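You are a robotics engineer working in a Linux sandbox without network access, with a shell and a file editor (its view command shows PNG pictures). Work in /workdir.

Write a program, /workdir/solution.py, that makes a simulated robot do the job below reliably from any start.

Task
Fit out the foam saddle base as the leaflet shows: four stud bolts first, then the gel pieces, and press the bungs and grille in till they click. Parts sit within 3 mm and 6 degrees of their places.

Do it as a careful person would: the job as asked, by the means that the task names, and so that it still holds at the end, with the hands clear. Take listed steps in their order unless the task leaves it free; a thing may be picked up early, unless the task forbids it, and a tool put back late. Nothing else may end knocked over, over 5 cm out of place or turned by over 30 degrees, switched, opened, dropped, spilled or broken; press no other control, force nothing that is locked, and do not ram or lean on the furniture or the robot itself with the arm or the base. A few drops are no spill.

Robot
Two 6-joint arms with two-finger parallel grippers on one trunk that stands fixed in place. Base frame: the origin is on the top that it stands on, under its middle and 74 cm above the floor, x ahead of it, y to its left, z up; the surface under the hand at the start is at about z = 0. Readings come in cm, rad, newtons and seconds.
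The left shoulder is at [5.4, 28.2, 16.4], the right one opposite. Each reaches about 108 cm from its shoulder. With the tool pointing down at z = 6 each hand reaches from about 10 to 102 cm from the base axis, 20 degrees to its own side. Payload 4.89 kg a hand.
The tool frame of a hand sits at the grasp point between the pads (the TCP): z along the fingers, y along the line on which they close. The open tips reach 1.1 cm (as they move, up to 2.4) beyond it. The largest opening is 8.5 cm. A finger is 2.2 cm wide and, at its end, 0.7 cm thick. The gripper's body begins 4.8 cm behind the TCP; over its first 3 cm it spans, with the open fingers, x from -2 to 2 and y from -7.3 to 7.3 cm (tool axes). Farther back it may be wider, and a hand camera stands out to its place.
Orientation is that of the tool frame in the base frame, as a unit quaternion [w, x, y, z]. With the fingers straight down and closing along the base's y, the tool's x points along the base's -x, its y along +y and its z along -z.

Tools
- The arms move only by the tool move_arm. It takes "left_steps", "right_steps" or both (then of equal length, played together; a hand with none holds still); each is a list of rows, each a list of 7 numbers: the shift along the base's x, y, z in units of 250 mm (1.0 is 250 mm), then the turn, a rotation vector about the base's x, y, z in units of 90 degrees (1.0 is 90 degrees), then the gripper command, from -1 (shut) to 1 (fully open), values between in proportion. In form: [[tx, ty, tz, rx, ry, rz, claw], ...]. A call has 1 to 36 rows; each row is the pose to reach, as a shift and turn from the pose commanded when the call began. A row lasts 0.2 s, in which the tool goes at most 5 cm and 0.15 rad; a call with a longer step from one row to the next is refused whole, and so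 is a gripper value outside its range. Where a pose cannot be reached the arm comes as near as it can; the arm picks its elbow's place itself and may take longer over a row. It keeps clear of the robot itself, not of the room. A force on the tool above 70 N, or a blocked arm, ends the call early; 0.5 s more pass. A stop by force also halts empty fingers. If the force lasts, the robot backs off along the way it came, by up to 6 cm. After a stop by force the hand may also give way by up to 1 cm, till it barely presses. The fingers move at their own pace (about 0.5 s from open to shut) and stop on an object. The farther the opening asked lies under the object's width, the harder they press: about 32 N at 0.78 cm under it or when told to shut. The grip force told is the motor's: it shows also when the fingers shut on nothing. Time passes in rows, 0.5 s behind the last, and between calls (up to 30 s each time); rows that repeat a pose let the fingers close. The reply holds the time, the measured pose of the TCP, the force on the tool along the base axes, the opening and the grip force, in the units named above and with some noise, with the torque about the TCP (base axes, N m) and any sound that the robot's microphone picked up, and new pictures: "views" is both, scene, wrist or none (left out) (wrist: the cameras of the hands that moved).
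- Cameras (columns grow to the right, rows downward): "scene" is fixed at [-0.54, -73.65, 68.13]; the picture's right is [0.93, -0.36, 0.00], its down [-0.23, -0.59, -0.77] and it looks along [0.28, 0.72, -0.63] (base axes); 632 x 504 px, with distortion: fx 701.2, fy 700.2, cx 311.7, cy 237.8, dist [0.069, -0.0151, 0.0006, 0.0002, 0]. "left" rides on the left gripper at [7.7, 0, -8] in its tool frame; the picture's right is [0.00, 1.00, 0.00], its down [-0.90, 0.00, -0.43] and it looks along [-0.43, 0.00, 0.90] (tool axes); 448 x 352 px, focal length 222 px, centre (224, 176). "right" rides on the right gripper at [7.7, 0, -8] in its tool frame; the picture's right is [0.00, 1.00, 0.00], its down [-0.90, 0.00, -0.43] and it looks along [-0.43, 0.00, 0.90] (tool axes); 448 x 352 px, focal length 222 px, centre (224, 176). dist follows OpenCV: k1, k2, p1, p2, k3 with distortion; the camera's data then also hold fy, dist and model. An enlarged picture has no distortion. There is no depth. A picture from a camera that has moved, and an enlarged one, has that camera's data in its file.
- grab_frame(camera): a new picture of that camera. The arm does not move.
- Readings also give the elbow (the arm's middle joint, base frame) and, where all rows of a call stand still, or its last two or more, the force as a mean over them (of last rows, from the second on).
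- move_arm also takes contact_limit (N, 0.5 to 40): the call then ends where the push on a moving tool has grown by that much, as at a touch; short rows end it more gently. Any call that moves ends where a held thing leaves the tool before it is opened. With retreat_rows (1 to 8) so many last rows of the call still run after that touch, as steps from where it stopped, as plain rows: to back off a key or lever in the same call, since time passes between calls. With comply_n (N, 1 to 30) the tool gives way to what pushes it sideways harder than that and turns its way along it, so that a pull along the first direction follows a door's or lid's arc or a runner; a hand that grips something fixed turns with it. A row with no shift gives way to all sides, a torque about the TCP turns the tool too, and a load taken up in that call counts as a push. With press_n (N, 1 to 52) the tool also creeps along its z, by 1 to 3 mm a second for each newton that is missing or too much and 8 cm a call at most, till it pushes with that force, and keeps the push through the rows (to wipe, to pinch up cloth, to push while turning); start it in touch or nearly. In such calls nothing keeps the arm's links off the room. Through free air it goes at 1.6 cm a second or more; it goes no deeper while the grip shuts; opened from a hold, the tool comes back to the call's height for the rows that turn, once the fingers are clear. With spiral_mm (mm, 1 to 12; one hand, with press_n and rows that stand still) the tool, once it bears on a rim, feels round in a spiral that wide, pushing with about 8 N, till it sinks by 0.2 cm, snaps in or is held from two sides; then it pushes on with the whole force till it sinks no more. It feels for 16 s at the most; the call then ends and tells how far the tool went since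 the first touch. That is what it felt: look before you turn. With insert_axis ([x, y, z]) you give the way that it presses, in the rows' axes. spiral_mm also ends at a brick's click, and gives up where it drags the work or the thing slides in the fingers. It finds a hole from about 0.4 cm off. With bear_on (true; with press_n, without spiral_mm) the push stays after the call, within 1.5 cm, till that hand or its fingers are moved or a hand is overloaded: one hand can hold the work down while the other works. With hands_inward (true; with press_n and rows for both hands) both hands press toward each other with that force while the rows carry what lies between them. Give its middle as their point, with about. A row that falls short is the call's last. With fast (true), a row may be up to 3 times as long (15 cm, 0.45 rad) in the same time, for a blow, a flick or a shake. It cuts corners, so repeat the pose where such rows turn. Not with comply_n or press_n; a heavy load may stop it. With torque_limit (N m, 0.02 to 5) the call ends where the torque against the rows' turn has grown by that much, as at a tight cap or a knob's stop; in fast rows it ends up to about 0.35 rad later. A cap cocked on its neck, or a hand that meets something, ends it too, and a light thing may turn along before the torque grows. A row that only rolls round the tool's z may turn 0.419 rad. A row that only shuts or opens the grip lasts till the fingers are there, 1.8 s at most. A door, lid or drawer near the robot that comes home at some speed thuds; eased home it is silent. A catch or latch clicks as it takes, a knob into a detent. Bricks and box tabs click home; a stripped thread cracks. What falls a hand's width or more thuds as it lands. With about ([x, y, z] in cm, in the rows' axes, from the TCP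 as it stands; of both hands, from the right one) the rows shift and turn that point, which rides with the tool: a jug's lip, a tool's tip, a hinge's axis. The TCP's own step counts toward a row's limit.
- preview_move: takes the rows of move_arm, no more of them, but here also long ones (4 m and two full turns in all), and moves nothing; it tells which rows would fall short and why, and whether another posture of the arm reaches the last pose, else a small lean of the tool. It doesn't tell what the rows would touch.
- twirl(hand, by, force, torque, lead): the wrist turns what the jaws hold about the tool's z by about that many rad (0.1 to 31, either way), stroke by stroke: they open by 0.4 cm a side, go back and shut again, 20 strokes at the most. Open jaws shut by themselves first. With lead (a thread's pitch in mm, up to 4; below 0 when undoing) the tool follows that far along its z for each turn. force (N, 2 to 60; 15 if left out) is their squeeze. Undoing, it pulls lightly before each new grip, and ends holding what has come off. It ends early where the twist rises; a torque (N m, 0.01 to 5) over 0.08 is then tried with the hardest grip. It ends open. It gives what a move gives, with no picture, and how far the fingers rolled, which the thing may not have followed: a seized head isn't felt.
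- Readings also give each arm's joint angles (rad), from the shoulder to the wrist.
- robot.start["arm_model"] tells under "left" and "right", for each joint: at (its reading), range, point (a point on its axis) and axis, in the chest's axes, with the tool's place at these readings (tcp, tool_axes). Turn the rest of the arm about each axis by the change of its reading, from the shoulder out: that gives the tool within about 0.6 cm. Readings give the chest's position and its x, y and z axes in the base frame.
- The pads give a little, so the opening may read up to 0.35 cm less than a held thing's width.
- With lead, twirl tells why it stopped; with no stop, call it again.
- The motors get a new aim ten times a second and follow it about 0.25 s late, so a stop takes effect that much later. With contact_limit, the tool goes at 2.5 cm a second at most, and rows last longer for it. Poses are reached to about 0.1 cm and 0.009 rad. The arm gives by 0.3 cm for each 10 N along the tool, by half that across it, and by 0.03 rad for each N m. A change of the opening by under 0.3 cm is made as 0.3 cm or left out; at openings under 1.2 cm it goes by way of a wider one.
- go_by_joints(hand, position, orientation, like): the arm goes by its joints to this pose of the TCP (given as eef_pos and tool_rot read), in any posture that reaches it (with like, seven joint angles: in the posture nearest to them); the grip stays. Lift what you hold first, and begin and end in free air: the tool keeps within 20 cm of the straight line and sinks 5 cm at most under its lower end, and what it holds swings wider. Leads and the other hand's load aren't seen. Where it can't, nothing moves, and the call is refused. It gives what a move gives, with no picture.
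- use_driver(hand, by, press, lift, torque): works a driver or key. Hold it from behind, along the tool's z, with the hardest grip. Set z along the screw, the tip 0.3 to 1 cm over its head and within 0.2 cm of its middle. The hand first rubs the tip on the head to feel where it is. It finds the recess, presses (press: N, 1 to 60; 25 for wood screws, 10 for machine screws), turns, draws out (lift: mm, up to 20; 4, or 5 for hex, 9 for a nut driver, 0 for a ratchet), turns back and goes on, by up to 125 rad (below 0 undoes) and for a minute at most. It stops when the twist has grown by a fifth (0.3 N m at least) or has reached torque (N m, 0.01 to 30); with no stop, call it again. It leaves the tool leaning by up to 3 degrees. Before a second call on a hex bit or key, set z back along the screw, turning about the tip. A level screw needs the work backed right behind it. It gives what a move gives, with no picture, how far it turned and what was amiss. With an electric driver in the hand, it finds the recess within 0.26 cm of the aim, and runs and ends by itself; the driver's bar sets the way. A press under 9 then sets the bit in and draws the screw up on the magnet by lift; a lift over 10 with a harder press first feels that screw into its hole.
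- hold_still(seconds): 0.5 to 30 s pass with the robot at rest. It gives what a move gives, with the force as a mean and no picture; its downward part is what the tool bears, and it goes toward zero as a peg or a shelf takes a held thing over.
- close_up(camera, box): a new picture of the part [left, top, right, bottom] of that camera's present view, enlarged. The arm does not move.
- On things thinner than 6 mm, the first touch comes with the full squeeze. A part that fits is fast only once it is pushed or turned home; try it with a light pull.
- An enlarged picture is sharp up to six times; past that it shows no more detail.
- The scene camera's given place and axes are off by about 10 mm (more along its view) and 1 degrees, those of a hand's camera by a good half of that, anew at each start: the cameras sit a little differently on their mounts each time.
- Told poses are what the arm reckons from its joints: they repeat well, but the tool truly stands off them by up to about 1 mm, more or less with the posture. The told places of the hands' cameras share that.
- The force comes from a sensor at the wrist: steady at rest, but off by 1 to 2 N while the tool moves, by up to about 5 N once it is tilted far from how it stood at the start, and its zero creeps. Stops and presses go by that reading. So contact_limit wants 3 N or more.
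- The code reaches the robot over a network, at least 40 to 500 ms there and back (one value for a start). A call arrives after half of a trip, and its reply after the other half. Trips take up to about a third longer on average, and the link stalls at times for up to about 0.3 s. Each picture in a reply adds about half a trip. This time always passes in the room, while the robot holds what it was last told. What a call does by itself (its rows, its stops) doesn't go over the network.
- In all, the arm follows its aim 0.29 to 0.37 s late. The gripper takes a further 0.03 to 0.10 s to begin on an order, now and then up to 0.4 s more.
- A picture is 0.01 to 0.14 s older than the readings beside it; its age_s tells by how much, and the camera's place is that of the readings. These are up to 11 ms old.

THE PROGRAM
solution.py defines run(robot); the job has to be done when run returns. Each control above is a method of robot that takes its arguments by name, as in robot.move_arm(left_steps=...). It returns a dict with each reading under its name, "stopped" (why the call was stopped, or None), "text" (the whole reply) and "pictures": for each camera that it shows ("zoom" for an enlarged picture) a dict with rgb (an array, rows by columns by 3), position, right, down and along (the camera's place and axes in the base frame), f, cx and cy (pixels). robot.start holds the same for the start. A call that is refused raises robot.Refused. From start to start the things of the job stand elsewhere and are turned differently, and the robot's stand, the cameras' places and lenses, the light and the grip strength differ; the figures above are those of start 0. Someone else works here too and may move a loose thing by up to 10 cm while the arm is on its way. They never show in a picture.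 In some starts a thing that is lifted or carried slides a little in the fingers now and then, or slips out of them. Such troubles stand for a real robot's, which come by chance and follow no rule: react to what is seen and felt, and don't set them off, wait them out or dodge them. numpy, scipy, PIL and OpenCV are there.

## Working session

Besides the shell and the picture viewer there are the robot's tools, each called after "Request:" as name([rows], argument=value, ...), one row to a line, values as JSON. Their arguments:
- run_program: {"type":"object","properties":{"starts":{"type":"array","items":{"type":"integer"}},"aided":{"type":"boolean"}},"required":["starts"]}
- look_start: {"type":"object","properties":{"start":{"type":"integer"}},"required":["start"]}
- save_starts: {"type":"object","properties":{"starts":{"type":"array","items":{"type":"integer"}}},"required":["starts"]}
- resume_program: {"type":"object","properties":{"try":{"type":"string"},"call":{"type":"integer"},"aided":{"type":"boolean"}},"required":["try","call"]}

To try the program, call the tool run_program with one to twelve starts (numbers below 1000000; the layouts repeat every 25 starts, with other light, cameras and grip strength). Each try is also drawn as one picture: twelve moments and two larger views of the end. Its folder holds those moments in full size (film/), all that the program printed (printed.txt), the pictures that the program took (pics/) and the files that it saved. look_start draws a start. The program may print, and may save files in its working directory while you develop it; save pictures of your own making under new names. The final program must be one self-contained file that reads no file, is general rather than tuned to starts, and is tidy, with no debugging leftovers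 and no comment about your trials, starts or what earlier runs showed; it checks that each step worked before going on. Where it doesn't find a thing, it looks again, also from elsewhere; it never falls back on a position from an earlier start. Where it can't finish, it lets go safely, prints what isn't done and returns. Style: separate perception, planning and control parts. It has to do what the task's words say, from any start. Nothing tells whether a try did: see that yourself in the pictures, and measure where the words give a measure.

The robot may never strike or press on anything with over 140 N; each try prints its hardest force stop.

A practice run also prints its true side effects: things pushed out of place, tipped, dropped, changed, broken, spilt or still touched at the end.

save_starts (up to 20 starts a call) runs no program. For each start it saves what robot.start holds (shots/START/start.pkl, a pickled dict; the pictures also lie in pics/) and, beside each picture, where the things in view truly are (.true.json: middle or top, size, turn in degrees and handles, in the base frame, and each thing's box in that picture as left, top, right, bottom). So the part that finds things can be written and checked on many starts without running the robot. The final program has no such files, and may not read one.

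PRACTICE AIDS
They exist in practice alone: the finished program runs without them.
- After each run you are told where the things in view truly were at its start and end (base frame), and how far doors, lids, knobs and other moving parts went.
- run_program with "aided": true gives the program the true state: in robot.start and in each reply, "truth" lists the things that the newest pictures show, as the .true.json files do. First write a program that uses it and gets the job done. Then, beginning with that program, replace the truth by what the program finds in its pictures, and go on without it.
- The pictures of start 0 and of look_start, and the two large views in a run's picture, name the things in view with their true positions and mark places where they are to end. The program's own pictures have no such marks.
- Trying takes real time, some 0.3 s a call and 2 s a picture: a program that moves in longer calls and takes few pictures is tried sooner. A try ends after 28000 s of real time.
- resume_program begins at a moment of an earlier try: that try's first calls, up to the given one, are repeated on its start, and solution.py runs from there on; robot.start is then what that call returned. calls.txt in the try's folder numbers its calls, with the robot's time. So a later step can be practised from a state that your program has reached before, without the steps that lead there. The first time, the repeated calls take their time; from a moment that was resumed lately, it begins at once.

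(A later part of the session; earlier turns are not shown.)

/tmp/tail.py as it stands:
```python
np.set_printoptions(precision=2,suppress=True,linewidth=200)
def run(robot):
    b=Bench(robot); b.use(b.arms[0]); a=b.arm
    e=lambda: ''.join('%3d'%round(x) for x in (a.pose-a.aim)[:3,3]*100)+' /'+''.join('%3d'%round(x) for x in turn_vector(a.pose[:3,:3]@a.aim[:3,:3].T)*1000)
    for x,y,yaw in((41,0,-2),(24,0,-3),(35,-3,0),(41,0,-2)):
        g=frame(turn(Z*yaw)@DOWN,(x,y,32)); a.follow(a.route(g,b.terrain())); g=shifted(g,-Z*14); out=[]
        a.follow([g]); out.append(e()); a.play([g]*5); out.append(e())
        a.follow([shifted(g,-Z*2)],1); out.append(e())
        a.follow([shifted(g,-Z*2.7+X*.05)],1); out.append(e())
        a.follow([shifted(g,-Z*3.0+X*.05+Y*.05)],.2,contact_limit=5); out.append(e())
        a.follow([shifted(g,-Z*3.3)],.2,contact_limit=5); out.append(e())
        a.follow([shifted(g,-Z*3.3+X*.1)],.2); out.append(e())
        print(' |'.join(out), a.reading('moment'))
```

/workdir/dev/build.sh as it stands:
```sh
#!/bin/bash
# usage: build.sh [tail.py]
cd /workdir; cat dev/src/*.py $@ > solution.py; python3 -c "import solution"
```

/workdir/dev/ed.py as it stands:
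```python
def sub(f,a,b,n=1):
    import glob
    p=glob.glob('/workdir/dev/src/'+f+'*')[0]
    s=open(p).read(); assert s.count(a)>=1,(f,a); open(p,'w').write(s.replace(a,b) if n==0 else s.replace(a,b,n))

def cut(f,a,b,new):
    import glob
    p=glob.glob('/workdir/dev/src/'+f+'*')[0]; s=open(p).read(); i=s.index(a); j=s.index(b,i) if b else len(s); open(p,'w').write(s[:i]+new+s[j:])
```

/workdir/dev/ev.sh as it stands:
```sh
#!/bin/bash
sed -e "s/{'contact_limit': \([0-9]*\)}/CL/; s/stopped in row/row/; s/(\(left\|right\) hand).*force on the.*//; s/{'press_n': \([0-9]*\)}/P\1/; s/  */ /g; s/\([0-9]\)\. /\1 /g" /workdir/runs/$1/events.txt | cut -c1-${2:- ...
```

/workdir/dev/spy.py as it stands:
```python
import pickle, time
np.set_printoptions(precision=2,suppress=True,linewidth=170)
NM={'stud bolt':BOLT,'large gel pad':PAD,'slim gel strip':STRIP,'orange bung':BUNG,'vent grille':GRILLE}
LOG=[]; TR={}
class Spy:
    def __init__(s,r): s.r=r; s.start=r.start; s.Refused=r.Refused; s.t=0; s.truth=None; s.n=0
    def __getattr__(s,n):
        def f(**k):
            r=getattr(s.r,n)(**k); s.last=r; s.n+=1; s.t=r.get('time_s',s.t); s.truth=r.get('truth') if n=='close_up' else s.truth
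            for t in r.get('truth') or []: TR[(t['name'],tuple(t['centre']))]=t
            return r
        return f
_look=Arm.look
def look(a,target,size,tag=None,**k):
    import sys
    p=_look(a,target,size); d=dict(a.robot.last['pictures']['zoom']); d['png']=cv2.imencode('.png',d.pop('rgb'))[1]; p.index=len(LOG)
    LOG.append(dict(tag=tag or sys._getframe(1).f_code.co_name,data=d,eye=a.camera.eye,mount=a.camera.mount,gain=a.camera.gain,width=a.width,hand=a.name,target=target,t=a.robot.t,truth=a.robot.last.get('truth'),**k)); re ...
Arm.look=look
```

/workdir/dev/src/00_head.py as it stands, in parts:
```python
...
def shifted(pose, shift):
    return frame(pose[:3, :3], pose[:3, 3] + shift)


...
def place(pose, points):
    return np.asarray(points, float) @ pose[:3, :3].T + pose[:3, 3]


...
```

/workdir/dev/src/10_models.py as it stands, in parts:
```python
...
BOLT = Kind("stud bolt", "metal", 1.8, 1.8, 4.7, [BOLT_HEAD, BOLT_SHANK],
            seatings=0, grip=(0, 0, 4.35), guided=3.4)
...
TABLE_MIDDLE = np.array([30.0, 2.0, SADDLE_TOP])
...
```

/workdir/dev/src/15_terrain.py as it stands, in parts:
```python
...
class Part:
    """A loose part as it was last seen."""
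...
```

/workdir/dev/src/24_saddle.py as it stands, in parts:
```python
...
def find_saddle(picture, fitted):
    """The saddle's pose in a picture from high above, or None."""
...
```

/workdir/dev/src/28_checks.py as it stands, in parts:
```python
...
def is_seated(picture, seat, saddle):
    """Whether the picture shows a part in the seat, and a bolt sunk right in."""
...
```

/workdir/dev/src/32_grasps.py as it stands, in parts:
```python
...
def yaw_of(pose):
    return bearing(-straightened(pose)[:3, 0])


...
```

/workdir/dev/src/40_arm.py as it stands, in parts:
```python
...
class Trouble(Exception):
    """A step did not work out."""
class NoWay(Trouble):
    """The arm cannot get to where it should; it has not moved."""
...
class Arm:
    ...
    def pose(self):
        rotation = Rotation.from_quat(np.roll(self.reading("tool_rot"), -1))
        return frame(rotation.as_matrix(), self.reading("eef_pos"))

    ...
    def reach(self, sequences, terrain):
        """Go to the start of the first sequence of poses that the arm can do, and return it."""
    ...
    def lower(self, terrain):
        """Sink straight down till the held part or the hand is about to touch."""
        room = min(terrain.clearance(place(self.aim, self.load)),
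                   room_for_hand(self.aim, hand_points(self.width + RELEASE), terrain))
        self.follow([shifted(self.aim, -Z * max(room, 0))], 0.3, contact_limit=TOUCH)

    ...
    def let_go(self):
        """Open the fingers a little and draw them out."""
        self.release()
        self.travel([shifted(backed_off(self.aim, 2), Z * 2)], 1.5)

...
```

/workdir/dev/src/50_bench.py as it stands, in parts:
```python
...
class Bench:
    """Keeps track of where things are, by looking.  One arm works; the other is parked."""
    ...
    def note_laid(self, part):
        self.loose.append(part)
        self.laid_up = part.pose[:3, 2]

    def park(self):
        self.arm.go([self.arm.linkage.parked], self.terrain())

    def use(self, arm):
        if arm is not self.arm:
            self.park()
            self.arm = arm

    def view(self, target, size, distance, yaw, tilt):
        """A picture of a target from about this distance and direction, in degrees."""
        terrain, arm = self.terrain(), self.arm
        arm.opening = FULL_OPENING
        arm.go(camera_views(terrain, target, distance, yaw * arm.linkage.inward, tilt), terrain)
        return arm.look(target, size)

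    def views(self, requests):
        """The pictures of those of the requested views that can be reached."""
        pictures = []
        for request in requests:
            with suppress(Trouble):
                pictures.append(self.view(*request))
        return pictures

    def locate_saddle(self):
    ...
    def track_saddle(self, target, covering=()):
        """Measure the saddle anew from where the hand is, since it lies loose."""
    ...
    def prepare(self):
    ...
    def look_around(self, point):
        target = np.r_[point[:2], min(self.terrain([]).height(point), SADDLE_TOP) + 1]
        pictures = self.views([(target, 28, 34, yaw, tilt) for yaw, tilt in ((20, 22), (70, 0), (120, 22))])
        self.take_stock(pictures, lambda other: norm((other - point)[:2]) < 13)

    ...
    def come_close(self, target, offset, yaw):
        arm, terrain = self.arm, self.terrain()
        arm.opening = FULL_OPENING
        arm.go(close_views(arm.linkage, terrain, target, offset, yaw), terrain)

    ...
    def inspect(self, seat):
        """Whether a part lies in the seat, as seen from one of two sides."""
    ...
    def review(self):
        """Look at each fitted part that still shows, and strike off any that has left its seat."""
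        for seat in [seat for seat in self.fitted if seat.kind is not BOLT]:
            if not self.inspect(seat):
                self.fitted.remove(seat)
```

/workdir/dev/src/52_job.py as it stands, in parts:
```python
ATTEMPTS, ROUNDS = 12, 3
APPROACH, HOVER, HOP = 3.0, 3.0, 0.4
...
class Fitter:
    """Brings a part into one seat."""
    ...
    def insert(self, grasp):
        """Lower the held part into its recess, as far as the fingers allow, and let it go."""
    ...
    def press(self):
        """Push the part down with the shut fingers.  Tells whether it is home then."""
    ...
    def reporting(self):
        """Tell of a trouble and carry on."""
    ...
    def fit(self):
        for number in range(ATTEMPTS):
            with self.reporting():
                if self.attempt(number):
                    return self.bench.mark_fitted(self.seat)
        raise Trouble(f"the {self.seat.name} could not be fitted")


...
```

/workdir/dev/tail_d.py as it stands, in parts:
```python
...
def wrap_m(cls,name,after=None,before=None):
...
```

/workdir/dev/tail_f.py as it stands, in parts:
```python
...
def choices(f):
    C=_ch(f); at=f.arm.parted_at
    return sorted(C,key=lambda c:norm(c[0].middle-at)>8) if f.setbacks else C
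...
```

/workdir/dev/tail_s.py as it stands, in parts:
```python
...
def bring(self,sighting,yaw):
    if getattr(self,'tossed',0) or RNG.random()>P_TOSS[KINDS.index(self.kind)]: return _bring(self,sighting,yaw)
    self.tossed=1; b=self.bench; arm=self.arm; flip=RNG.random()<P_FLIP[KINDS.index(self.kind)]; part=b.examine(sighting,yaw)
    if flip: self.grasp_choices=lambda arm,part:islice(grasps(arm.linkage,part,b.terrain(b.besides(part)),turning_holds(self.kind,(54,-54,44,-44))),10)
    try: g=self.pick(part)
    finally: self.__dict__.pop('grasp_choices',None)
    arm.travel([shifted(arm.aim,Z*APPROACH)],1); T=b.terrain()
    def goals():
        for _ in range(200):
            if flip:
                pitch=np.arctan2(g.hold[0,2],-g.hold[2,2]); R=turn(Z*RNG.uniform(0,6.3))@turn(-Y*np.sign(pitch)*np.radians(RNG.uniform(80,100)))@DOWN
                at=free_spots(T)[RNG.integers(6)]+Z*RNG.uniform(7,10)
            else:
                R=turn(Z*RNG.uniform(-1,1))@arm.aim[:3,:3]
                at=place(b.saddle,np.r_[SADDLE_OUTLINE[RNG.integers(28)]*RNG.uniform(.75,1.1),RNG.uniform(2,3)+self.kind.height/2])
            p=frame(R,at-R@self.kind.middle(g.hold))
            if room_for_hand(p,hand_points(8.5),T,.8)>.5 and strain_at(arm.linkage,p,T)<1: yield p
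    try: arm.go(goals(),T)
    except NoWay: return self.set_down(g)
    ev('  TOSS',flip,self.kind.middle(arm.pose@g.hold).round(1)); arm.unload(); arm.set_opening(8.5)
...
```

```bash
cd /workdir/dev && cat > /tmp/e4.py <<'E'
import sys; sys.path.insert(0,'/workdir/dev')
from ed import sub,cut
sub('28','.max() > 0.75','.max() > 0.5')
cut('40','class NoWay','class SaddleLost','')
sub('40','raise NoWay(','raise Trouble(')
sub('50','''            saddle = find_saddle(self.view(TABLE_MIDDLE, 200, *view), self.fitted)
            if saddle is not None:
''','''            pictures = self.views([(TABLE_MIDDLE, 200, *view)])
            saddle = find_saddle(pictures[0], self.fitted) if pictures else None
            if saddle is not None:
''')
cut('50','    def inspect(self, seat):','    def review','''    def inspect(self, seat):
        """Whether a part lies in the seat, as seen from one of three sides."""
        for yaw in yaw_of(self.arm.aim) + np.array([0, 1.5, -1.5]):
            mouth = place(self.saddle, seat.rim * (1, 1, 0))
            self.come_close(mouth.mean(0), (2, 0, 9), yaw)
            unknown = np.vstack([mouth + Z * lift for lift in (seat.rim[0, 2], 1)])
            with suppress(SaddleMoved):
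                if is_seated(self.track_saddle(mouth.mean(0), [unknown]), seat, self.saddle):
                    return True
        return False

''')
sub('50','''            with suppress(SaddleMoved):
                if is_seated(self.track_saddle(mouth.mean(0), [unknown]), seat, self.saddle):
                    return True
''','''            try:
                if is_seated(self.track_saddle(mouth.mean(0), [unknown]), seat, self.saddle):
                    return True
            except SaddleLost:
                self.locate_saddle()
''')
sub('50','for lift in (seat.rim[0, 2], 1)])','for lift in seat.rim[0, 2] + np.arange(2)])')
sub('50','''            mouth = place(self.saddle, seat.rim * (1, 1, 0))
            self.come_close(mouth.mean(0), (2, 0, 9), yaw)
            unknown = np.vstack([mouth + Z * lift for lift in seat.rim[0, 2] + np.arange(2)])
            try:
                if is_seated(self.track_saddle(mouth.mean(0), [unknown]), seat, self.saddle):
''','''            target = place(self.saddle, seat.pose[:3, 3] * (1, 1, 0))
            self.come_close(target, (2, 0, 9), yaw)
            unknown = np.vstack([place(self.saddle, seat.rim) + Z * lift for lift in (0, 1)])
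            try:
                if is_seated(self.track_saddle(target, [unknown]), seat, self.saddle):
''')
cut('52','        with suppress(NoWay):','    def bring','''        try:
            arm.reach(([shifted(pose, Z * APPROACH), pose] for pose in poses), terrain)
        finally:    # if the hand can't get there, the part is lowered right where it is
            if arm.holding:
                arm.lower(terrain)
                self.bench.note_laid(Part(self.kind, arm.pose @ self.hold, 0))
                arm.let_go()

''')
sub('52','''        self.setbacks = []  ''','''        self.may_be_in = False  # a part has left the fingers near the seat
        self.setbacks = []  ''')
cut('52','        bench, choices = self.bench, self.choices()','        else:\n            bench.look_everywhere','''        bench, choices = self.bench, [] if self.may_be_in else self.choices()
        if choices:
            sighting, arm, yaw = choices[0]
            self.setbacks.append((arm, sighting.middle))
            arm.parted_at = sighting.middle
            with self.reporting():
                bench.use(arm)
                self.bring(sighting, yaw)
            self.may_be_in = norm((arm.parted_at - (bench.saddle @ self.seat.pose)[:3, 3])[:2]) < 8
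        if (self.may_be_in or not choices) and bench.inspect(self.seat):
            if self.kind is BOLT or self.press():
                return True
        self.may_be_in = False
        if choices and number % 4 < 3:
            bench.look_around(arm.parted_at)
''')
cut('52','def run(robot):',None,'''def fit_out(bench):
    bench.prepare()
    for _ in range(ROUNDS):
        for seat in bench.empty_seats:
            Fitter(bench, seat).fit()
        bench.review()
        if not bench.empty_seats:
            return
    raise Trouble("parts do not stay in their seats")


def run(robot):
    bench = Bench(robot)
    try:
        fit_out(bench)
        print("All parts are fitted.")
    except Trouble as trouble:
        undone = [seat.name for seat in bench.empty_seats] + ["final check"]
        print(f"Stopped: {trouble}.  Not done: {', '.join(undone)}.")
    with suppress(Trouble):
        bench.park()
''')
E
python3 /tmp/e4.py && sed -i 's/except NoWay/except Trouble/' tail_s.py && cat >> tail_d.py <<'E'
def _final(r,b):
    T=SPY.grab_frame(camera='scene').get('truth') or []
    if T: print('tilts',[t['tilt'] for t in T if t['name'] in NM],'clicks',b.clicks)
wrap_m(Bench,'park',lambda r,b:b.empty_seats or _final(r,b))
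E
./build.sh dev/spy.py dev/tail_d.py
```

```text
(no output)
```

Request:
run_program(starts=[152,153,142,144,145,146,147,149,130,132,136,139], aided=true)

```text
start 152: the program ran to its end; ended at 818 s after 472 calls; force stops 0; side effects: none; picture: runs/024_start152/film.png
truly, at the start (base frame, cm): stud bolt middle [17.4, 20.3, 3.6], turned -24.0 degrees; stud bolt middle [25.2, 21.0, 3.6], turned -79.0 degrees; stud bolt middle [24.0, 29.0, 3.6], turned -90.0 degrees; large gel pad middle [20.5, -12.0, 2.0], turned -70.0 degrees; large gel pad middle [15.0, -23.8, 2.0], turned -13.0 degrees; slim gel strip middle [41.8, -14.5, 2.0], turned -85.0 degrees; slim gel strip middle [31.7, -27.3, 1.6], turned -165.0 degrees; orange bung middle [31.5, 22.0, 2.0], turned -90.0 degrees; orange bung middle [37.9, 32.3, 2.0], turned -32.0 degrees; vent grille middle [40.0, 22.0, 2.0], turned -75.0 degrees; gel leaflet middle [57.9, 3.6, 13.3], turned -90.0 degrees; foam saddle base middle [31.2, 5.0, 5.2], turned -90.0 degrees; gel work board middle [30.5, 5.0, 2.3], turned -90.0 degrees; yellow cloth middle [32.6, 53.2, 1.8], its own corners [[21.0, 49.4, 0.1], [30.1, 52.7, 0.1], [44.4, 62.6, 0.1], [33.7, 48.6, 5.5]], 21% lying open
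truly, at the end (base frame, cm): large gel pad middle [23.9, 10.4, 7.3], turned -90.0 degrees; large gel pad middle [23.8, 0.0, 7.3], turned -91.0 degrees; slim gel strip middle [31.5, 8.8, 7.3], turned -116.0 degrees; slim gel strip middle [31.4, 1.3, 7.3], turned -65.0 degrees; orange bung middle [37.0, 5.0, 7.3], turned 162.0 degrees; orange bung middle [41.2, 5.0, 7.3], turned -153.0 degrees; vent grille middle [26.1, 5.1, 7.3], turned -90.0 degrees
left large gel pad: the part slipped out of the fingers; looking again
left slim gel strip: the part slipped out of the fingers; looking again
All parts are fitted.
tilts [0, 0, 0, 0, 0, 0, 0] clicks 3
t 818 cpu 71 pics 111 previews [9, 112]

start 153: the program ran to its end; ended at 927 s after 536 calls; force stops 0; side effects: none; picture: runs/024_start153/film.png
truly, at the start (base frame, cm): stud bolt middle [20.8, 19.0, 3.6], turned -113.0 degrees; stud bolt middle [18.9, 24.2, 2.4], turned 89.0 degrees; stud bolt middle [29.1, 15.2, 3.6], turned 140.0 degrees; stud bolt middle [29.0, 24.0, 3.6], turned -90.0 degrees; large gel pad middle [14.3, -5.3, 0.8], turned 170.0 degrees; large gel pad middle [27.3, -33.6, 1.4], turned 61.0 degrees; slim gel strip middle [40.9, -16.2, 2.0], turned 26.0 degrees; slim gel strip middle [37.0, -22.0, 2.0], turned -102.0 degrees; orange bung middle [37.3, 16.0, 2.0], turned -118.0 degrees; orange bung middle [38.5, 32.7, 0.8], turned 78.0 degrees; vent grille middle [43.5, 17.0, 2.0], turned 16.0 degrees; gel leaflet middle [63.5, 4.6, 13.3], turned -90.0 degrees; yellow cloth middle [37.6, 48.2, 1.8], its own corners [[26.0, 44.4, 0.1], [35.1, 47.7, 0.1], [49.4, 57.6, 0.1], [38.7, 43.6, 5.5]], 21% lying open; foam saddle base middle [36.2, 0.0, 5.2], turned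 -90.0 degrees; gel work board middle [35.5, 0.0, 2.3], turned -90.0 degrees
truly, at the end (base frame, cm): large gel pad middle [28.5, 5.2, 7.3], turned -91.0 degrees; large gel pad middle [28.2, -5.1, 7.3], turned -91.0 degrees; slim gel strip middle [35.8, -3.8, 7.3], turned 115.0 degrees; slim gel strip middle [35.9, 3.6, 7.3], turned -117.0 degrees; orange bung middle [45.7, -0.3, 7.3], turned 151.0 degrees; orange bung middle [41.5, -0.2, 7.3], turned -82.0 degrees; vent grille middle [30.6, 0.0, 7.3], turned 88.0 degrees
rear bung: the part has slid too far in the fingers; looking again
All parts are fitted.
tilts [0, 0, 0, 0, 0, 0, 0] clicks 3
t 927 cpu 76 pics 117 previews [12, 107]

start 142: the program ran to its end; ended at 773 s after 468 calls; force stops 0; side effects: none; picture: runs/024_start142/film.png
truly, at the start (base frame, cm): stud bolt middle [20.1, 21.4, 3.6], turned -33.0 degrees; stud bolt middle [14.8, 26.9, 2.4], turned -144.0 degrees; stud bolt middle [29.3, 15.5, 3.6], turned 164.0 degrees; stud bolt middle [29.0, 24.0, 3.6], turned -90.0 degrees; large gel pad middle [16.7, -9.3, 1.4], turned -56.0 degrees; large gel pad middle [25.6, -30.3, 2.0], turned -29.0 degrees; slim gel strip middle [38.0, -16.6, 2.0], turned -170.0 degrees; slim gel strip middle [37.0, -33.6, 1.0], turned -70.0 degrees; orange bung middle [36.5, 17.0, 2.0], turned -90.0 degrees; orange bung middle [38.7, 23.8, 2.0], turned -161.0 degrees; vent grille middle [45.0, 17.0, 2.0], turned -75.0 degrees; yellow cloth middle [37.6, 48.2, 1.8], its own corners [[26.0, 44.4, 0.1], [35.1, 47.7, 0.1], [49.4, 57.6, 0.1], [38.7, 43.6, 5.5]], 21% lying open; gel leaflet middle [63.0, 0.0, 13.3], turned -90.0 degrees; foam saddle base middle [36.2, 0.0, 5.2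], turned -90.0 degrees; gel work board middle [35.5, 0.0, 2.3], turned -90.0 degrees
truly, at the end (base frame, cm): large gel pad middle [28.7, 5.2, 7.3], turned -88.0 degrees; large gel pad middle [28.7, -5.1, 7.3], turned -89.0 degrees; slim gel strip middle [36.2, 3.8, 7.3], turned -115.0 degrees; slim gel strip middle [36.3, -3.6, 7.3], turned 116.0 degrees; orange bung middle [41.9, 0.2, 7.3], turned -29.0 degrees; orange bung middle [46.1, 0.2, 7.3], turned -101.0 degrees; vent grille middle [31.0, 0.0, 7.3], turned -90.0 degrees
All parts are fitted.
tilts [0, 0, 0, 0, 0, 0, 0, 0] clicks 3
t 773 cpu 71 pics 108 previews [12, 109]

start 144: the program ran to its end; ended at 1494 s after 805 calls; force stops 0; side effects: none; picture: runs/024_start144/film.png
truly, at the start (base frame, cm): stud bolt middle [17.6, 15.0, 2.4], turned 68.0 degrees; stud bolt middle [16.8, 25.8, 2.4], turned 46.0 degrees; stud bolt middle [29.0, 19.0, 3.6], turned -90.0 degrees; stud bolt middle [29.0, 24.0, 3.6], turned -90.0 degrees; large gel pad middle [16.7, -11.9, 1.5], turned -69.0 degrees; large gel pad middle [22.3, -28.1, 2.0], turned -154.0 degrees; slim gel strip middle [40.9, -14.7, 2.0], turned 3.0 degrees; slim gel strip middle [37.9, -28.0, 2.0], turned 125.0 degrees; orange bung middle [38.4, 14.0, 2.0], turned -66.0 degrees; orange bung middle [39.0, 24.5, 2.0], turned -36.0 degrees; vent grille middle [47.2, 15.7, 2.0], turned 43.0 degrees; gel leaflet middle [63.1, -0.4, 13.3], turned -89.0 degrees; foam saddle base middle [36.2, 0.0, 5.2], turned -90.0 degrees; yellow cloth middle [37.6, 48.2, 1.8], its own corners [[26.0, 44.4, 0.1], [35.1, 47.7, 0.1], [49.4, 57.6, 0.1], [38.7, 43.6, 5.5]], 21% lying open; gel work board middle [35.5, 0.0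, 2.3], turned -90.0 degrees
truly, at the end (base frame, cm): large gel pad middle [28.5, 5.4, 7.3], turned -93.0 degrees; large gel pad middle [28.0, -4.9, 7.3], turned -93.0 degrees; slim gel strip middle [36.0, 3.5, 7.3], turned 61.0 degrees; slim gel strip middle [35.6, -3.8, 7.3], turned -68.0 degrees; orange bung middle [41.4, -0.4, 7.3], turned 115.0 degrees; orange bung middle [45.6, -0.7, 7.3], turned 112.0 degrees; vent grille middle [30.5, 0.1, 7.3], turned -93.0 degrees
front bung: the part has slid too far in the fingers; looking again
front bung: the part goes in without a click; looking again
front bung: the part goes in without a click; looking again
front bung: the part does not go in; looking again
All parts are fitted.
tilts [0, 0, 0, 0, 0, 0, 0] clicks 3
t 1494 cpu 101 pics 170 previews [12, 143]

start 145: the program ran to its end; ended at 1973 s after 1009 calls; force stops 0; side effects: none; picture: runs/024_start145/film.png
truly, at the start (base frame, cm): stud bolt middle [24.0, 19.0, 3.6], turned -90.0 degrees; stud bolt middle [24.0, 24.0, 3.6], turned -90.0 degrees; stud bolt middle [30.2, 14.2, 3.6], turned -97.0 degrees; stud bolt middle [29.0, 24.0, 3.6], turned -90.0 degrees; large gel pad middle [14.3, -11.1, 0.8], turned -165.0 degrees; large gel pad middle [20.5, -29.2, 2.0], turned 36.0 degrees; slim gel strip middle [38.3, -18.2, 2.0], turned 31.0 degrees; slim gel strip middle [38.3, -25.8, 2.0], turned 42.0 degrees; orange bung middle [36.5, 17.0, 2.0], turned -90.0 degrees; orange bung middle [39.7, 22.1, 2.0], turned -4.0 degrees; vent grille middle [45.6, 15.4, 2.0], turned 63.0 degrees; gel leaflet middle [63.0, 1.1, 13.3], turned -91.0 degrees; foam saddle base middle [36.2, 0.0, 5.2], turned -90.0 degrees; yellow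 cloth middle [37.6, 48.2, 1.8], its own corners [[26.0, 44.4, 0.1], [35.1, 47.7, 0.1], [49.4, 57.6, 0.1], [38.7, 43.6, 5.5]], 21% lying open; gel work board middle [35.5, 0.0, 2.3], turned -90.0 degrees
truly, at the end (base frame, cm): large gel pad middle [28.9, -5.5, 7.3], turned -90.0 degrees; large gel pad middle [28.8, 4.8, 7.3], turned -90.0 degrees; slim gel strip middle [36.6, -3.9, 7.3], turned 116.0 degrees; slim gel strip middle [36.4, 3.5, 7.3], turned 65.0 degrees; orange bung middle [46.3, 0.0, 7.3], turned -147.0 degrees; orange bung middle [42.1, -0.1, 7.3], turned -6.0 degrees; vent grille middle [31.2, -0.3, 7.3], turned 91.0 degrees
front bung: the part does not go in; looking again
front bung: the part does not go in; looking again
front bung: the part does not go in; looking again
rear bung: the part goes in without a click; looking again
rear bung: the saddle base is not where it was; looking again
rear bung: the saddle base is not where it was; looking again
rear bung: the saddle base is not where it was; looking again
rear bung: the saddle base is not where it was; looking again
All parts are fitted.
tilts [0, 0, 0, 0, 0, 0, 0] clicks 3
t 1973 cpu 108 pics 222 previews [12, 181]

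start 146: the program ran to its end; ended at 1029 s after 511 calls; force stops 0; side effects: none; picture: runs/024_start146/film.png
truly, at the start (base frame, cm): stud bolt middle [24.0, 19.0, 3.6], turned -90.0 degrees; stud bolt middle [16.7, 21.9, 2.4], turned 60.0 degrees; stud bolt middle [29.0, 19.0, 3.6], turned -90.0 degrees; stud bolt middle [29.0, 24.0, 3.6], turned -90.0 degrees; large gel pad middle [15.4, -6.9, 0.8], turned 66.0 degrees; large gel pad middle [21.8, -30.8, 2.0], turned -50.0 degrees; slim gel strip middle [41.9, -14.3, 2.0], turned -102.0 degrees; slim gel strip middle [38.5, -26.7, 2.0], turned 36.0 degrees; orange bung middle [36.5, 17.0, 2.0], turned -90.0 degrees; orange bung middle [42.7, 27.9, 2.0], turned 59.0 degrees; vent grille middle [41.4, 15.7, 2.0], turned -172.0 degrees; gel leaflet middle [63.4, -1.6, 13.3], turned -89.0 degrees; foam saddle base middle [36.2, 0.0, 5.2], turned -90.0 degrees; gel work board middle [35.5, 0.0, 2.3], turned -90.0 degrees; yellow cloth middle [37.6, 48.2, 1.8], its own corners [[26.0, 44.4, 0.1], [35.1, 47.7, 0.1], [49.4, 57.6, 0.1], [38.7, 43.6, 5.5]], 21% lying open
truly, at the end (base frame, cm): large gel pad middle [28.4, -5.4, 7.3], turned -90.0 degrees; large gel pad middle [28.6, 4.9, 7.3], turned -92.0 degrees; slim gel strip middle [36.0, -4.1, 7.3], turned -66.0 degrees; slim gel strip middle [36.2, 3.3, 7.3], turned 64.0 degrees; orange bung middle [41.7, -0.4, 7.3], turned -131.0 degrees; orange bung middle [45.9, -0.5, 7.3], turned -73.0 degrees; vent grille middle [30.8, -0.3, 7.3], turned -91.0 degrees
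front bung: the part has slid too far in the fingers; looking again
All parts are fitted.
tilts [0, 0, 0, 0, 0, 0, 0] clicks 3
t 1028 cpu 80 pics 115 previews [12, 107]

start 147: the program ran to its end; ended at 730 s after 453 calls; force stops 0; side effects: none; picture: runs/024_start147/film.png
truly, at the start (base frame, cm): stud bolt middle [24.6, 20.2, 3.6], turned 117.0 degrees; stud bolt middle [29.0, 24.0, 3.6], turned -90.0 degrees; stud bolt middle [29.0, 29.0, 3.6], turned -90.0 degrees; large gel pad middle [15.4, -13.2, 0.8], turned 132.0 degrees; large gel pad middle [25.2, -28.5, 1.4], turned 137.0 degrees; slim gel strip middle [41.2, -13.0, 2.0], turned -86.0 degrees; slim gel strip middle [37.2, -21.8, 2.0], turned 151.0 degrees; orange bung middle [38.5, 21.2, 2.0], turned -122.0 degrees; orange bung middle [34.4, 30.8, 2.0], turned -161.0 degrees; vent grille middle [45.0, 22.0, 2.0], turned -75.0 degrees; gel leaflet middle [63.2, 3.9, 13.3], turned -91.0 degrees; yellow cloth middle [37.6, 53.2, 1.8], its own corners [[26.0, 49.4, 0.1], [35.1, 52.7, 0.1], [49.4, 62.6, 0.1], [38.7, 48.6, 5.5]], 21% lying open; foam saddle base middle [36.2, 5.0, 5.2], turned -90.0 degrees; gel work board middle [35.5, 5.0, 2.3], turned -90.0 degrees
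truly, at the end (base frame, cm): large gel pad middle [28.8, 10.4, 7.3], turned -90.0 degrees; large gel pad middle [28.8, 0.0, 7.3], turned -90.0 degrees; slim gel strip middle [36.3, 8.9, 7.3], turned -115.0 degrees; slim gel strip middle [36.4, 1.5, 7.3], turned 116.0 degrees; orange bung middle [41.9, 5.3, 7.3], turned -21.0 degrees; orange bung middle [46.1, 5.3, 7.3], turned -61.0 degrees; vent grille middle [31.0, 5.2, 7.3], turned -89.0 degrees
left slim gel strip: the part is no longer where it was; looking again
All parts are fitted.
tilts [0, 0, 0, 0, 0, 0, 0] clicks 3
t 730 cpu 70 pics 107 previews [9, 104]

start 149: the program ran to its end; ended at 865 s after 427 calls; force stops 0; side effects: none; picture: runs/024_start149/film.png
truly, at the start (base frame, cm): stud bolt middle [20.0, 12.7, 3.6], turned 131.0 degrees; stud bolt middle [20.3, 21.0, 3.6], turned -136.0 degrees; stud bolt middle [29.0, 14.0, 3.6], turned -90.0 degrees; stud bolt middle [29.0, 19.0, 3.6], turned -90.0 degrees; large gel pad middle [25.5, -22.0, 2.0], turned -70.0 degrees; large gel pad middle [28.1, -31.6, 2.0], turned -167.0 degrees; slim gel strip middle [44.8, -19.7, 2.0], turned -75.0 degrees; slim gel strip middle [37.8, -34.6, 2.0], turned -173.0 degrees; orange bung middle [38.3, 9.0, 2.0], turned -5.0 degrees; orange bung middle [45.5, 23.9, 2.0], turned -137.0 degrees; vent grille middle [45.0, 12.0, 2.0], turned -75.0 degrees; gel leaflet middle [63.7, -3.9, 13.3], turned -90.0 degrees; foam saddle base middle [36.2, -5.0, 5.2], turned -90.0 degrees; yellow cloth middle [37.6, 43.2, 1.8], its own corners [[26.0, 39.4, 0.1], [35.1, 42.7, 0.1], [49.4, 52.6, 0.1], [38.7, 38.6, 5.5]], 21% lying open; gel work board middle [35.5, -5.0, 2.3], turned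 -90.0 degrees
truly, at the end (base frame, cm): large gel pad middle [28.5, -10.3, 7.3], turned -90.0 degrees; large gel pad middle [28.5, 0.2, 7.3], turned -90.0 degrees; slim gel strip middle [36.1, -1.2, 7.3], turned -115.0 degrees; slim gel strip middle [36.2, -8.7, 7.3], turned -63.0 degrees; orange bung middle [45.9, -4.9, 7.3], turned 96.0 degrees; vent grille middle [30.8, -5.0, 7.3], turned -90.0 degrees
All parts are fitted.
tilts [0, 0, 0, 0, 0, 0] clicks 3
t 864 cpu 65 pics 99 previews [9, 99]

start 130: the program ran to its end; ended at 817 s after 447 calls; force stops 0; side effects: none; picture: runs/024_start130/film.png
truly, at the start (base frame, cm): stud bolt middle [19.6, 8.8, 3.6], turned -5.0 degrees; stud bolt middle [12.9, 19.1, 2.4], turned -123.0 degrees; stud bolt middle [24.0, 14.0, 3.6], turned -90.0 degrees; stud bolt middle [24.0, 19.0, 3.6], turned -90.0 degrees; large gel pad middle [30.6, -37.9, 1.5], turned 137.0 degrees; large gel pad middle [10.5, -27.8, 0.8], turned 168.0 degrees; slim gel strip middle [43.5, -21.0, 2.0], turned 137.0 degrees; slim gel strip middle [32.0, -27.0, 2.0], turned -102.0 degrees; orange bung middle [31.5, 12.0, 2.0], turned -90.0 degrees; orange bung middle [34.7, 22.6, 2.0], turned 108.0 degrees; vent grille middle [40.0, 12.0, 2.0], turned -75.0 degrees; gel leaflet middle [58.0, -5.0, 13.3], turned -90.0 degrees; foam saddle base middle [31.2, -5.0, 5.2], turned -90.0 degrees; yellow cloth middle [32.6, 43.2, 1.8], its own corners [[21.0, 39.4, 0.1], [30.1, 42.7, 0.1], [44.4, 52.7, 0.1], [33.6, 38.6, 5.5]], 21% lying open
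truly, at the end (base frame, cm): large gel pad middle [23.5, 0.1, 7.3], turned -90.0 degrees; large gel pad middle [23.5, -10.3, 7.3], turned -91.0 degrees; slim gel strip middle [31.1, -8.8, 7.3], turned -65.0 degrees; slim gel strip middle [31.2, -1.5, 7.3], turned -117.0 degrees; orange bung middle [36.7, -5.3, 7.3], turned -18.0 degrees; vent grille middle [25.8, -5.1, 7.3], turned -90.0 degrees
left large gel pad: the part is no longer where it was; looking again
All parts are fitted.
tilts [0, 0, 0, 0, 0, 0] clicks 3
t 817 cpu 64 pics 105 previews [9, 105]

start 132: the program ran to its end; ended at 797 s after 428 calls; force stops 0; side effects: none; picture: runs/024_start132/film.png
truly, at the start (base frame, cm): stud bolt middle [19.0, 19.0, 3.6], turned -90.0 degrees; stud bolt middle [10.1, 24.9, 2.4], turned -10.0 degrees; stud bolt middle [24.0, 19.0, 3.6], turned -90.0 degrees; stud bolt middle [24.0, 24.0, 3.6], turned -90.0 degrees; large gel pad middle [12.0, -10.4, 0.8], turned -177.0 degrees; large gel pad middle [26.1, -35.0, 0.8], turned -155.0 degrees; slim gel strip middle [42.3, -19.2, 2.0], turned 27.0 degrees; slim gel strip middle [32.0, -22.0, 2.0], turned -102.0 degrees; orange bung middle [31.5, 17.0, 2.0], turned -90.0 degrees; orange bung middle [31.5, 26.9, 2.0], turned -76.0 degrees; vent grille middle [40.0, 17.0, 2.0], turned -75.0 degrees; gel leaflet middle [58.0, 1.5, 13.3], turned -91.0 degrees; foam saddle base middle [31.2, 0.0, 5.2], turned -90.0 degrees; gel work board middle [30.5, 0.0, 2.3], turned -90.0 degrees; yellow cloth middle [32.6, 48.2, 1.8], its own corners [[21.0, 44.4, 0.1], [30.1, 47.7, 0.1], [44.4, 57.6, 0.1], [33.7, 43.6, 5.5]], 21% lying open
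truly, at the end (base frame, cm): large gel pad middle [24.0, -5.3, 7.3], turned -90.0 degrees; large gel pad middle [24.2, 5.1, 7.3], turned -90.0 degrees; slim gel strip middle [31.6, -3.9, 7.3], turned 115.0 degrees; slim gel strip middle [31.7, 3.5, 7.3], turned -117.0 degrees; orange bung middle [41.5, -0.3, 7.3], turned 159.0 degrees; orange bung middle [37.3, -0.2, 7.3], turned 146.0 degrees; vent grille middle [26.4, -0.1, 7.3], turned -91.0 degrees
All parts are fitted.
tilts [0, 0, 0, 0, 0, 0, 0] clicks 3
t 797 cpu 73 pics 99 previews [9, 99]

start 136: the program ran to its end; ended at 818 s after 446 calls; force stops 0; side effects: none; picture: runs/024_start136/film.png
truly, at the start (base frame, cm): stud bolt middle [24.0, 19.0, 3.6], turned -90.0 degrees; stud bolt middle [24.0, 24.0, 3.6], turned -90.0 degrees; stud bolt middle [29.0, 19.0, 3.6], turned -90.0 degrees; stud bolt middle [29.0, 24.0, 3.6], turned -90.0 degrees; large gel pad middle [25.5, -17.0, 2.0], turned -70.0 degrees; large gel pad middle [34.4, -30.5, 2.0], turned 98.0 degrees; slim gel strip middle [48.3, -15.7, 2.0], turned -107.0 degrees; slim gel strip middle [37.0, -22.0, 2.0], turned -102.0 degrees; orange bung middle [36.5, 17.0, 2.0], turned -90.0 degrees; orange bung middle [41.6, 27.6, 2.0], turned -44.0 degrees; vent grille middle [45.0, 17.0, 2.0], turned -75.0 degrees; gel leaflet middle [63.0, 0.0, 13.3], turned -90.0 degrees; foam saddle base middle [36.2, 0.0, 5.2], turned -90.0 degrees; yellow cloth middle [37.6, 48.2, 1.8], its own corners [[26.0, 44.4, 0.1], [35.1, 47.7, 0.1], [49.4, 57.6, 0.1], [38.7, 43.6, 5.5]], 21% lying open; gel work board middle [35.5, 0.0, 2.3], turned -90.0 degrees
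truly, at the end (base frame, cm): large gel pad middle [28.6, 5.2, 7.3], turned -90.0 degrees; large gel pad middle [28.6, -5.2, 7.3], turned -90.0 degrees; slim gel strip middle [36.2, -3.7, 7.3], turned -64.0 degrees; slim gel strip middle [36.1, 3.7, 7.3], turned -116.0 degrees; orange bung middle [46.0, 0.1, 7.3], turned -35.0 degrees; orange bung middle [41.8, 0.0, 7.3], turned 19.0 degrees; vent grille middle [30.9, 0.0, 7.3], turned -90.0 degrees
left large gel pad: the part slipped out of the fingers; looking again
All parts are fitted.
tilts [0, 0, 0, 0, 0, 0, 0, 0] clicks 3
t 817 cpu 66 pics 105 previews [12, 104]

start 139: the program ran to its end; ended at 839 s after 500 calls; force stops 0; side effects: none; picture: runs/024_start139/film.png
truly, at the start (base frame, cm): stud bolt middle [24.7, 18.8, 3.6], turned -62.0 degrees; stud bolt middle [29.0, 24.0, 3.6], turned -90.0 degrees; stud bolt middle [29.0, 29.0, 3.6], turned -90.0 degrees; large gel pad middle [17.1, -11.8, 1.5], turned -154.0 degrees; large gel pad middle [26.6, -25.5, 2.0], turned 4.0 degrees; slim gel strip middle [47.7, -14.5, 2.0], turned -19.0 degrees; slim gel strip middle [36.4, -18.6, 2.0], turned -172.0 degrees; orange bung middle [41.4, 22.4, 2.0], turned 139.0 degrees; orange bung middle [42.0, 34.2, 2.0], turned 55.0 degrees; vent grille middle [47.7, 21.5, 2.0], turned -96.0 degrees; gel leaflet middle [63.1, 8.1, 13.3], turned -90.0 degrees; foam saddle base middle [36.2, 5.0, 5.2], turned -90.0 degrees; gel work board middle [35.5, 5.0, 2.3], turned -90.0 degrees; yellow cloth middle [37.6, 53.2, 1.8], its own corners [[26.0, 49.4, 0.1], [35.1, 52.7, 0.1], [49.4, 62.6, 0.1], [38.7, 48.6, 5.5]], 21% lying open
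truly, at the end (base frame, cm): large gel pad middle [28.7, -0.2, 7.3], turned -90.0 degrees; large gel pad middle [28.7, 10.3, 7.3], turned -90.0 degrees; slim gel strip middle [36.3, 1.3, 7.3], turned 116.0 degrees; slim gel strip middle [36.2, 8.7, 7.3], turned -116.0 degrees; orange bung middle [46.0, 5.1, 7.3], turned 20.0 degrees; orange bung middle [41.8, 5.1, 7.3], turned -115.0 degrees; vent grille middle [30.9, 5.0, 7.3], turned -90.0 degrees
left slim gel strip: the part is no longer where it was; looking again
rear bung: the part slipped out of the fingers; looking again
vent grille: the part slipped out of the fingers; looking again
All parts are fitted.
tilts [0, 0, 0, 0, 0, 0, 0] clicks 3
t 838 cpu 72 pics 119 previews [9, 119]
```

```bash
cd /workdir; dev/build.sh; for r in 153 146 144 145; do echo "## $r"; dev/ev.sh 024_start$r 120 | sed -n '/front bung/,/vent gr/p' | grep -v "\-- call\| stock" | awk '/play/{n++; if(n>2) next} !/play/{n=0} {print}' | sed 's/^ *[0-9.]* //' | head -$([ $r = 145 ] && echo 22 || echo 36); done
```

```text
## 153
73 == front bung
75 examine left [37.2 15.9 2 ] tilt 1 q0.84 err[-0.11 -0.06 0.03] tilt0
76 pick w2.35 lean0 cost0.00 
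77 held q0.86 [ 0.07 -0.02 0.05] [ 0 0.5 -0.4] err[-0.11 -0.05 -0.02] tilt1
79 held q0.86 [-0 -0.02 0.03] [-0.7 0.4 1.1] err[-0.13 -0.01 -0.03] tilt0
79 play CL dz1.81 z9.95 [-0 1 1.] row 16 
80 seated True err[-0.1 -0.02 -0 ] tilt0
80 play CL dz1.77 z10.47 [-1 0 1.] row 10 
80 == rear bung
82 examine left [38.4 32.6 0.7] tilt 0 q0.81 err[-0.1 -0.05 -0.07] tilt0
83 pick w2.35 lean0 cost0.48 
84 held q0.91 [ 0.04 -0.02 -0.03] [-0.3 0.3 0 ] err[-0.16 -0.05 -0.04] tilt0
86 held q0.89 [ 0 -0.02 0.04] [-0.4 0.4 -0 ] err[-0.08 -0.04 -0.03] tilt0
86 play CL dz2.44 z10.58 [1 2 6.] row 13 
86 play CL dz2.09 z10.23 [0 0 1.] row 14 
87 held q0.94 [ 0 -0.02 -0.22] [ -0.4 -32.2 0 ] err[-0.1 0.04 0.01] tilt38
88 play CL dz2.75 z10.29 [ 1 1 -0.] row 10 
88 play CL dz2.64 z10.18 [ 1 0 -1.] row 11 
89 held q0.56 [-0.26 0.01 -0.28] [0.1 2.5 0.2] err[-0.26 -0.13 -0.29] tilt56
90 play CL dz2.18 z9.98 [-0 1 2.] row 13 
90 play CL dz2.15 z9.95 [-0 -2 2.] row 14 
91 held q0.89 [ 0.08 -0.02 -0.59] [ 0.1 -32.4 1 ] err[-0.05 0.02 -0.02] tilt44
92 !! insert the part has slid too far in the fingers
93 held q0.90 [-0.48 -0.01 -0.07] [ -0.3 -32.4 -0.3] err[-0.04 0.02 -0.02] tilt44
93 set down [ 39.8 -19 2.3] 0
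98 examine left [ 40.1 -19.1 2 ] tilt 1 q0.84 err[-0.1 0.01 -0.04] tilt0
99 pick w2.35 lean1 cost0.00 
100 held q0.92 [ 0.05 -0.02 -0.01] [ 0 -0.1 -0 ] err[-0.1 -0.02 -0.13] tilt2
102 held q0.87 [ 0.09 -0.03 0.03] [-0.2 0.2 -0.4] err[-0.1 -0.03 -0.05] tilt0
102 play CL dz1.78 z9.94 [3 0 0.] row 16 
103 seated True err[-0.13 -0.03 -0 ] tilt0
103 play CL dz1.79 z10.49 [-0 0 1.] row 10 
103 == vent grille
## 146
75 == front bung
77 examine left [36.5 16.9 2 ] tilt 0 q0.92 err[-0.04 -0.09 0.02] tilt0
78 pick w2.36 lean0 cost0.00 
79 held q0.90 [ 0.01 -0.06 0.02] [ 0.9 -0 -0.8] err[-0.12 -0.06 -0.02] tilt1
81 held q0.82 [ 0.01 -0.06 0.03] [-0.5 0.2 -0.4] err[-0.02 -0.06 -0 ] tilt0
81 play CL dz2.39 z10.54 [2 3 2.] row 13 
81 play CL dz2.22 z10.37 [3 0 1.] row 13 
82 held q0.65 [ 0.09 -0.04 -0.46] [ 0.6 -28 -0.3] err[ 0.03 -0.01 0.07] tilt29
83 !! insert the part has slid too far in the fingers
84 held q0.65 [ 0.14 -0.05 0.05] [ 0.2 -29.6 2.8] err[ 0.02 -0.01 0.1 ] tilt29
84 play CL dz0.25 z4.16 [-1 2 2.] row 15 
84 set down [ 39.9 -19.1 2.3] 1
89 examine left [42.7 27.8 2 ] tilt 1 q0.78 err[-0.03 -0.1 -0.03] tilt0
90 pick w2.36 lean0 cost0.00 
91 held q0.84 [-0.02 -0.06 0.01] [ 0.9 -0.1 -0.6] err[-0.06 -0.13 0 ] tilt1
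93 held q0.83 [-0.01 -0.07 0.04] [-0.2 0.1 -0.2] err[-0.06 -0.07 0.01] tilt0
93 play CL dz1.79 z9.92 [-1 4 2.] row 16 
94 seated True err[-0.04 -0.08 -0 ] tilt2
94 play CL dz1.79 z10.49 [-0 0 1.] row 10 
94 == rear bung
96 examine left [ 39.8 -19.2 2 ] tilt 0 q0.88 err[-0.06 -0.12 -0.01] tilt0
97 pick w2.36 lean0 cost0.00 
98 held q0.85 [ 0.08 -0.06 0.01] [0.9 0 0.7] err[-0.05 -0.05 0.01] tilt0
100 held q0.85 [ 0.01 -0.07 0.02] [0.2 0.2 0.2] err[ 0 -0.12 -0.02] tilt0
100 play CL dz1.74 z9.91 [0 4 3.] row 15 
101 seated True err[-0.03 -0.11 0 ] tilt0
101 play CL dz1.80 z10.51 [-0 0 1.] row 10 
101 == vent grille
## 144
71 == front bung
73 examine left [38.8 24.5 2 ] tilt 0 q0.89 err[-0.16 -0.05 -0.03] tilt0
74 pick w2.37 lean0 cost0.00 
75 held q0.87 [-0.01 -0.07 0 ] [-0.3 0.2 -0.2] err[-0.14 -0 0 ] tilt1
77 held q0.87 [ 0.04 -0.08 0.03] [-0.7 0.4 -0.1] err[-0.1 0.05 -0.04] tilt0
77 play CL dz2.37 z10.50 [3 2 5.] row 12 
77 play CL dz2.24 z10.37 [2 2 4.] row 12 
78 held q0.92 [ 0.12 -0.1 -0.3 ] [ 1.5 -17.4 -0 ] err[-0.1 0.09 0.09] tilt15
79 play CL dz2.47 z10.15 [2 4 2.] row 13 
79 play CL dz2.52 z10.20 [4 2 2.] row 12 
80 held q0.87 [ 0.2 -0.08 -0.47] [ 0.2 -53.1 0 ] err[-0.13 0.03 0.04] tilt53
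81 !! insert the part has slid too far in the fingers
82 held q0.80 [ 0.43 -0.09 -0.31] [ -0.2 -47.2 -0 ] err[-0.04 0.21 0.33] tilt53
82 play CL dz0.42 z4.34 [ 0 -1 0.] row 12 
82 set down [ 39.7 -19.1 2.8] 22
87 examine left [ 40.3 -19.1 2 ] tilt 0 q0.92 err[-0.09 -0.05 -0.04] tilt0
88 pick w2.37 lean0 cost0.00 
89 held q0.88 [ 0.07 -0.07 0.01] [ 0.2 0.2 -0.5] err[-0.17 -0.01 -0.04] tilt1
91 held q0.87 [ 0 -0.08 0.04] [-0.6 0.4 -0.8] err[-0.14 0.01 -0.03] tilt0
91 play CL dz2.14 z10.31 [-0 2 2.] row 14 
91 play CL dz2.55 z10.72 [-0 1 2.] row 12 
92 held q0.95 [ 0 -0.08 -0.12] [ 0.2 -25.6 0.4] err[-0.06 0.04 0.06] tilt26
93 play CL dz2.66 z10.44 [1 3 4.] row 11 
93 play CL dz2.62 z10.40 [1 1 1.] row 11 
94 held q0.61 [-0.24 -0.03 -0.26] [ 0.1 -0.5 0.1] err[-0.17 -0.19 -0.27] tilt55
95 play CL dz2.16 z10.03 [0 1 1.] row 14 
95 play CL dz2.06 z9.93 [ 0 -1 2.] row 14 
95 !! insert the part goes in without a click
96 held q0.81 [ 0.05 -0.05 -0.38] [ -0.2 -35.3 0.3] err[-0.1 0.09 -0.05] tilt43
96 set down [ 39.6 -19.1 2.5] 10
101 examine left [38.3 13.9 1.9] tilt 1 q0.81 err[-0.12 -0.07 -0.08] tilt0
102 pick w2.37 lean0 cost0.00 
103 held q0.85 [-0 -0.07 0 ] [-0.3 0.2 -0.1] err[-0.12 -0.05 -0.04] tilt1
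105 held q0.82 [ 0.03 -0.08 0.06] [-0.5 0.5 -0.5] err[-0.07 -0.02 -0.05] tilt0
105 play CL dz2.52 z10.75 [1 3 2.] row 12 
105 play CL dz2.57 z10.80 [2 1 2.] row 11 
## 145
75 == front bung
77 examine left [36.5 17.1 2 ] tilt 0 q0.88 err[ 0.03 0.12 -0.02] tilt0
78 pick w2.35 lean0 cost0.00 
79 held q0.90 [-0.05 0.14 -0 ] [-0.9 0.1 -0.3] err[ 0.03 0.14 -0.1 ] tilt2
81 held q0.80 [0.02 0.17 0.04] [ 1.4 0.4 -0.5] err[ 0.05 0.07 -0.08] tilt1
81 play CL dz2.49 z10.65 [ 0 -1 2.] row 13 
81 play CL dz2.49 z10.65 [ 0 -0 2.] row 13 
82 held q0.59 [-0.02 0.09 -0.04] [ 0.4 0.1 -0.1] err[ 0.02 0.06 -0.15] tilt10
83 play CL dz2.53 z10.62 [ 1 -1 2.] row 12 
83 play CL dz2.58 z10.67 [ 0 -1 2.] row 12 
84 held q0.54 [-0.03 0.13 -0.14] [ 1.6 17.4 1.1] err[ 0.03 0.04 -0.14] tilt19
85 play CL dz2.65 z10.51 [-0 0 1.] row 12 
85 play CL dz2.73 z10.59 [-1 0 1.] row 11 
86 held q0.61 [-0.05 0.15 -0.37] [ 1 21.5 -0.8] err[ 0.03 0.09 -0.05] tilt22
87 play CL dz2.76 z10.35 [-1 -0 2.] row 11 
87 play CL dz2.68 z10.27 [-0 0 1.] row 11 
87 !! insert the part does not go in
88 held q0.67 [-0.19 0.15 0.04] [ 0.3 21.2 -0.1] err[-0.06 0.05 -0.1 ] tilt1
88 set down [ 39.8 -18.8 2 ] 0
93 examine left [39.8 22.2 2 ] tilt 0 q0.82 err[ 0.06 0.14 -0.03] tilt0
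94 pick w2.35 lean0 cost0.00 
95 held q0.91 [-0.05 0.14 -0.01] [-0.8 -0 -0.2] err[-0.03 0.1 -0.05] tilt2
```

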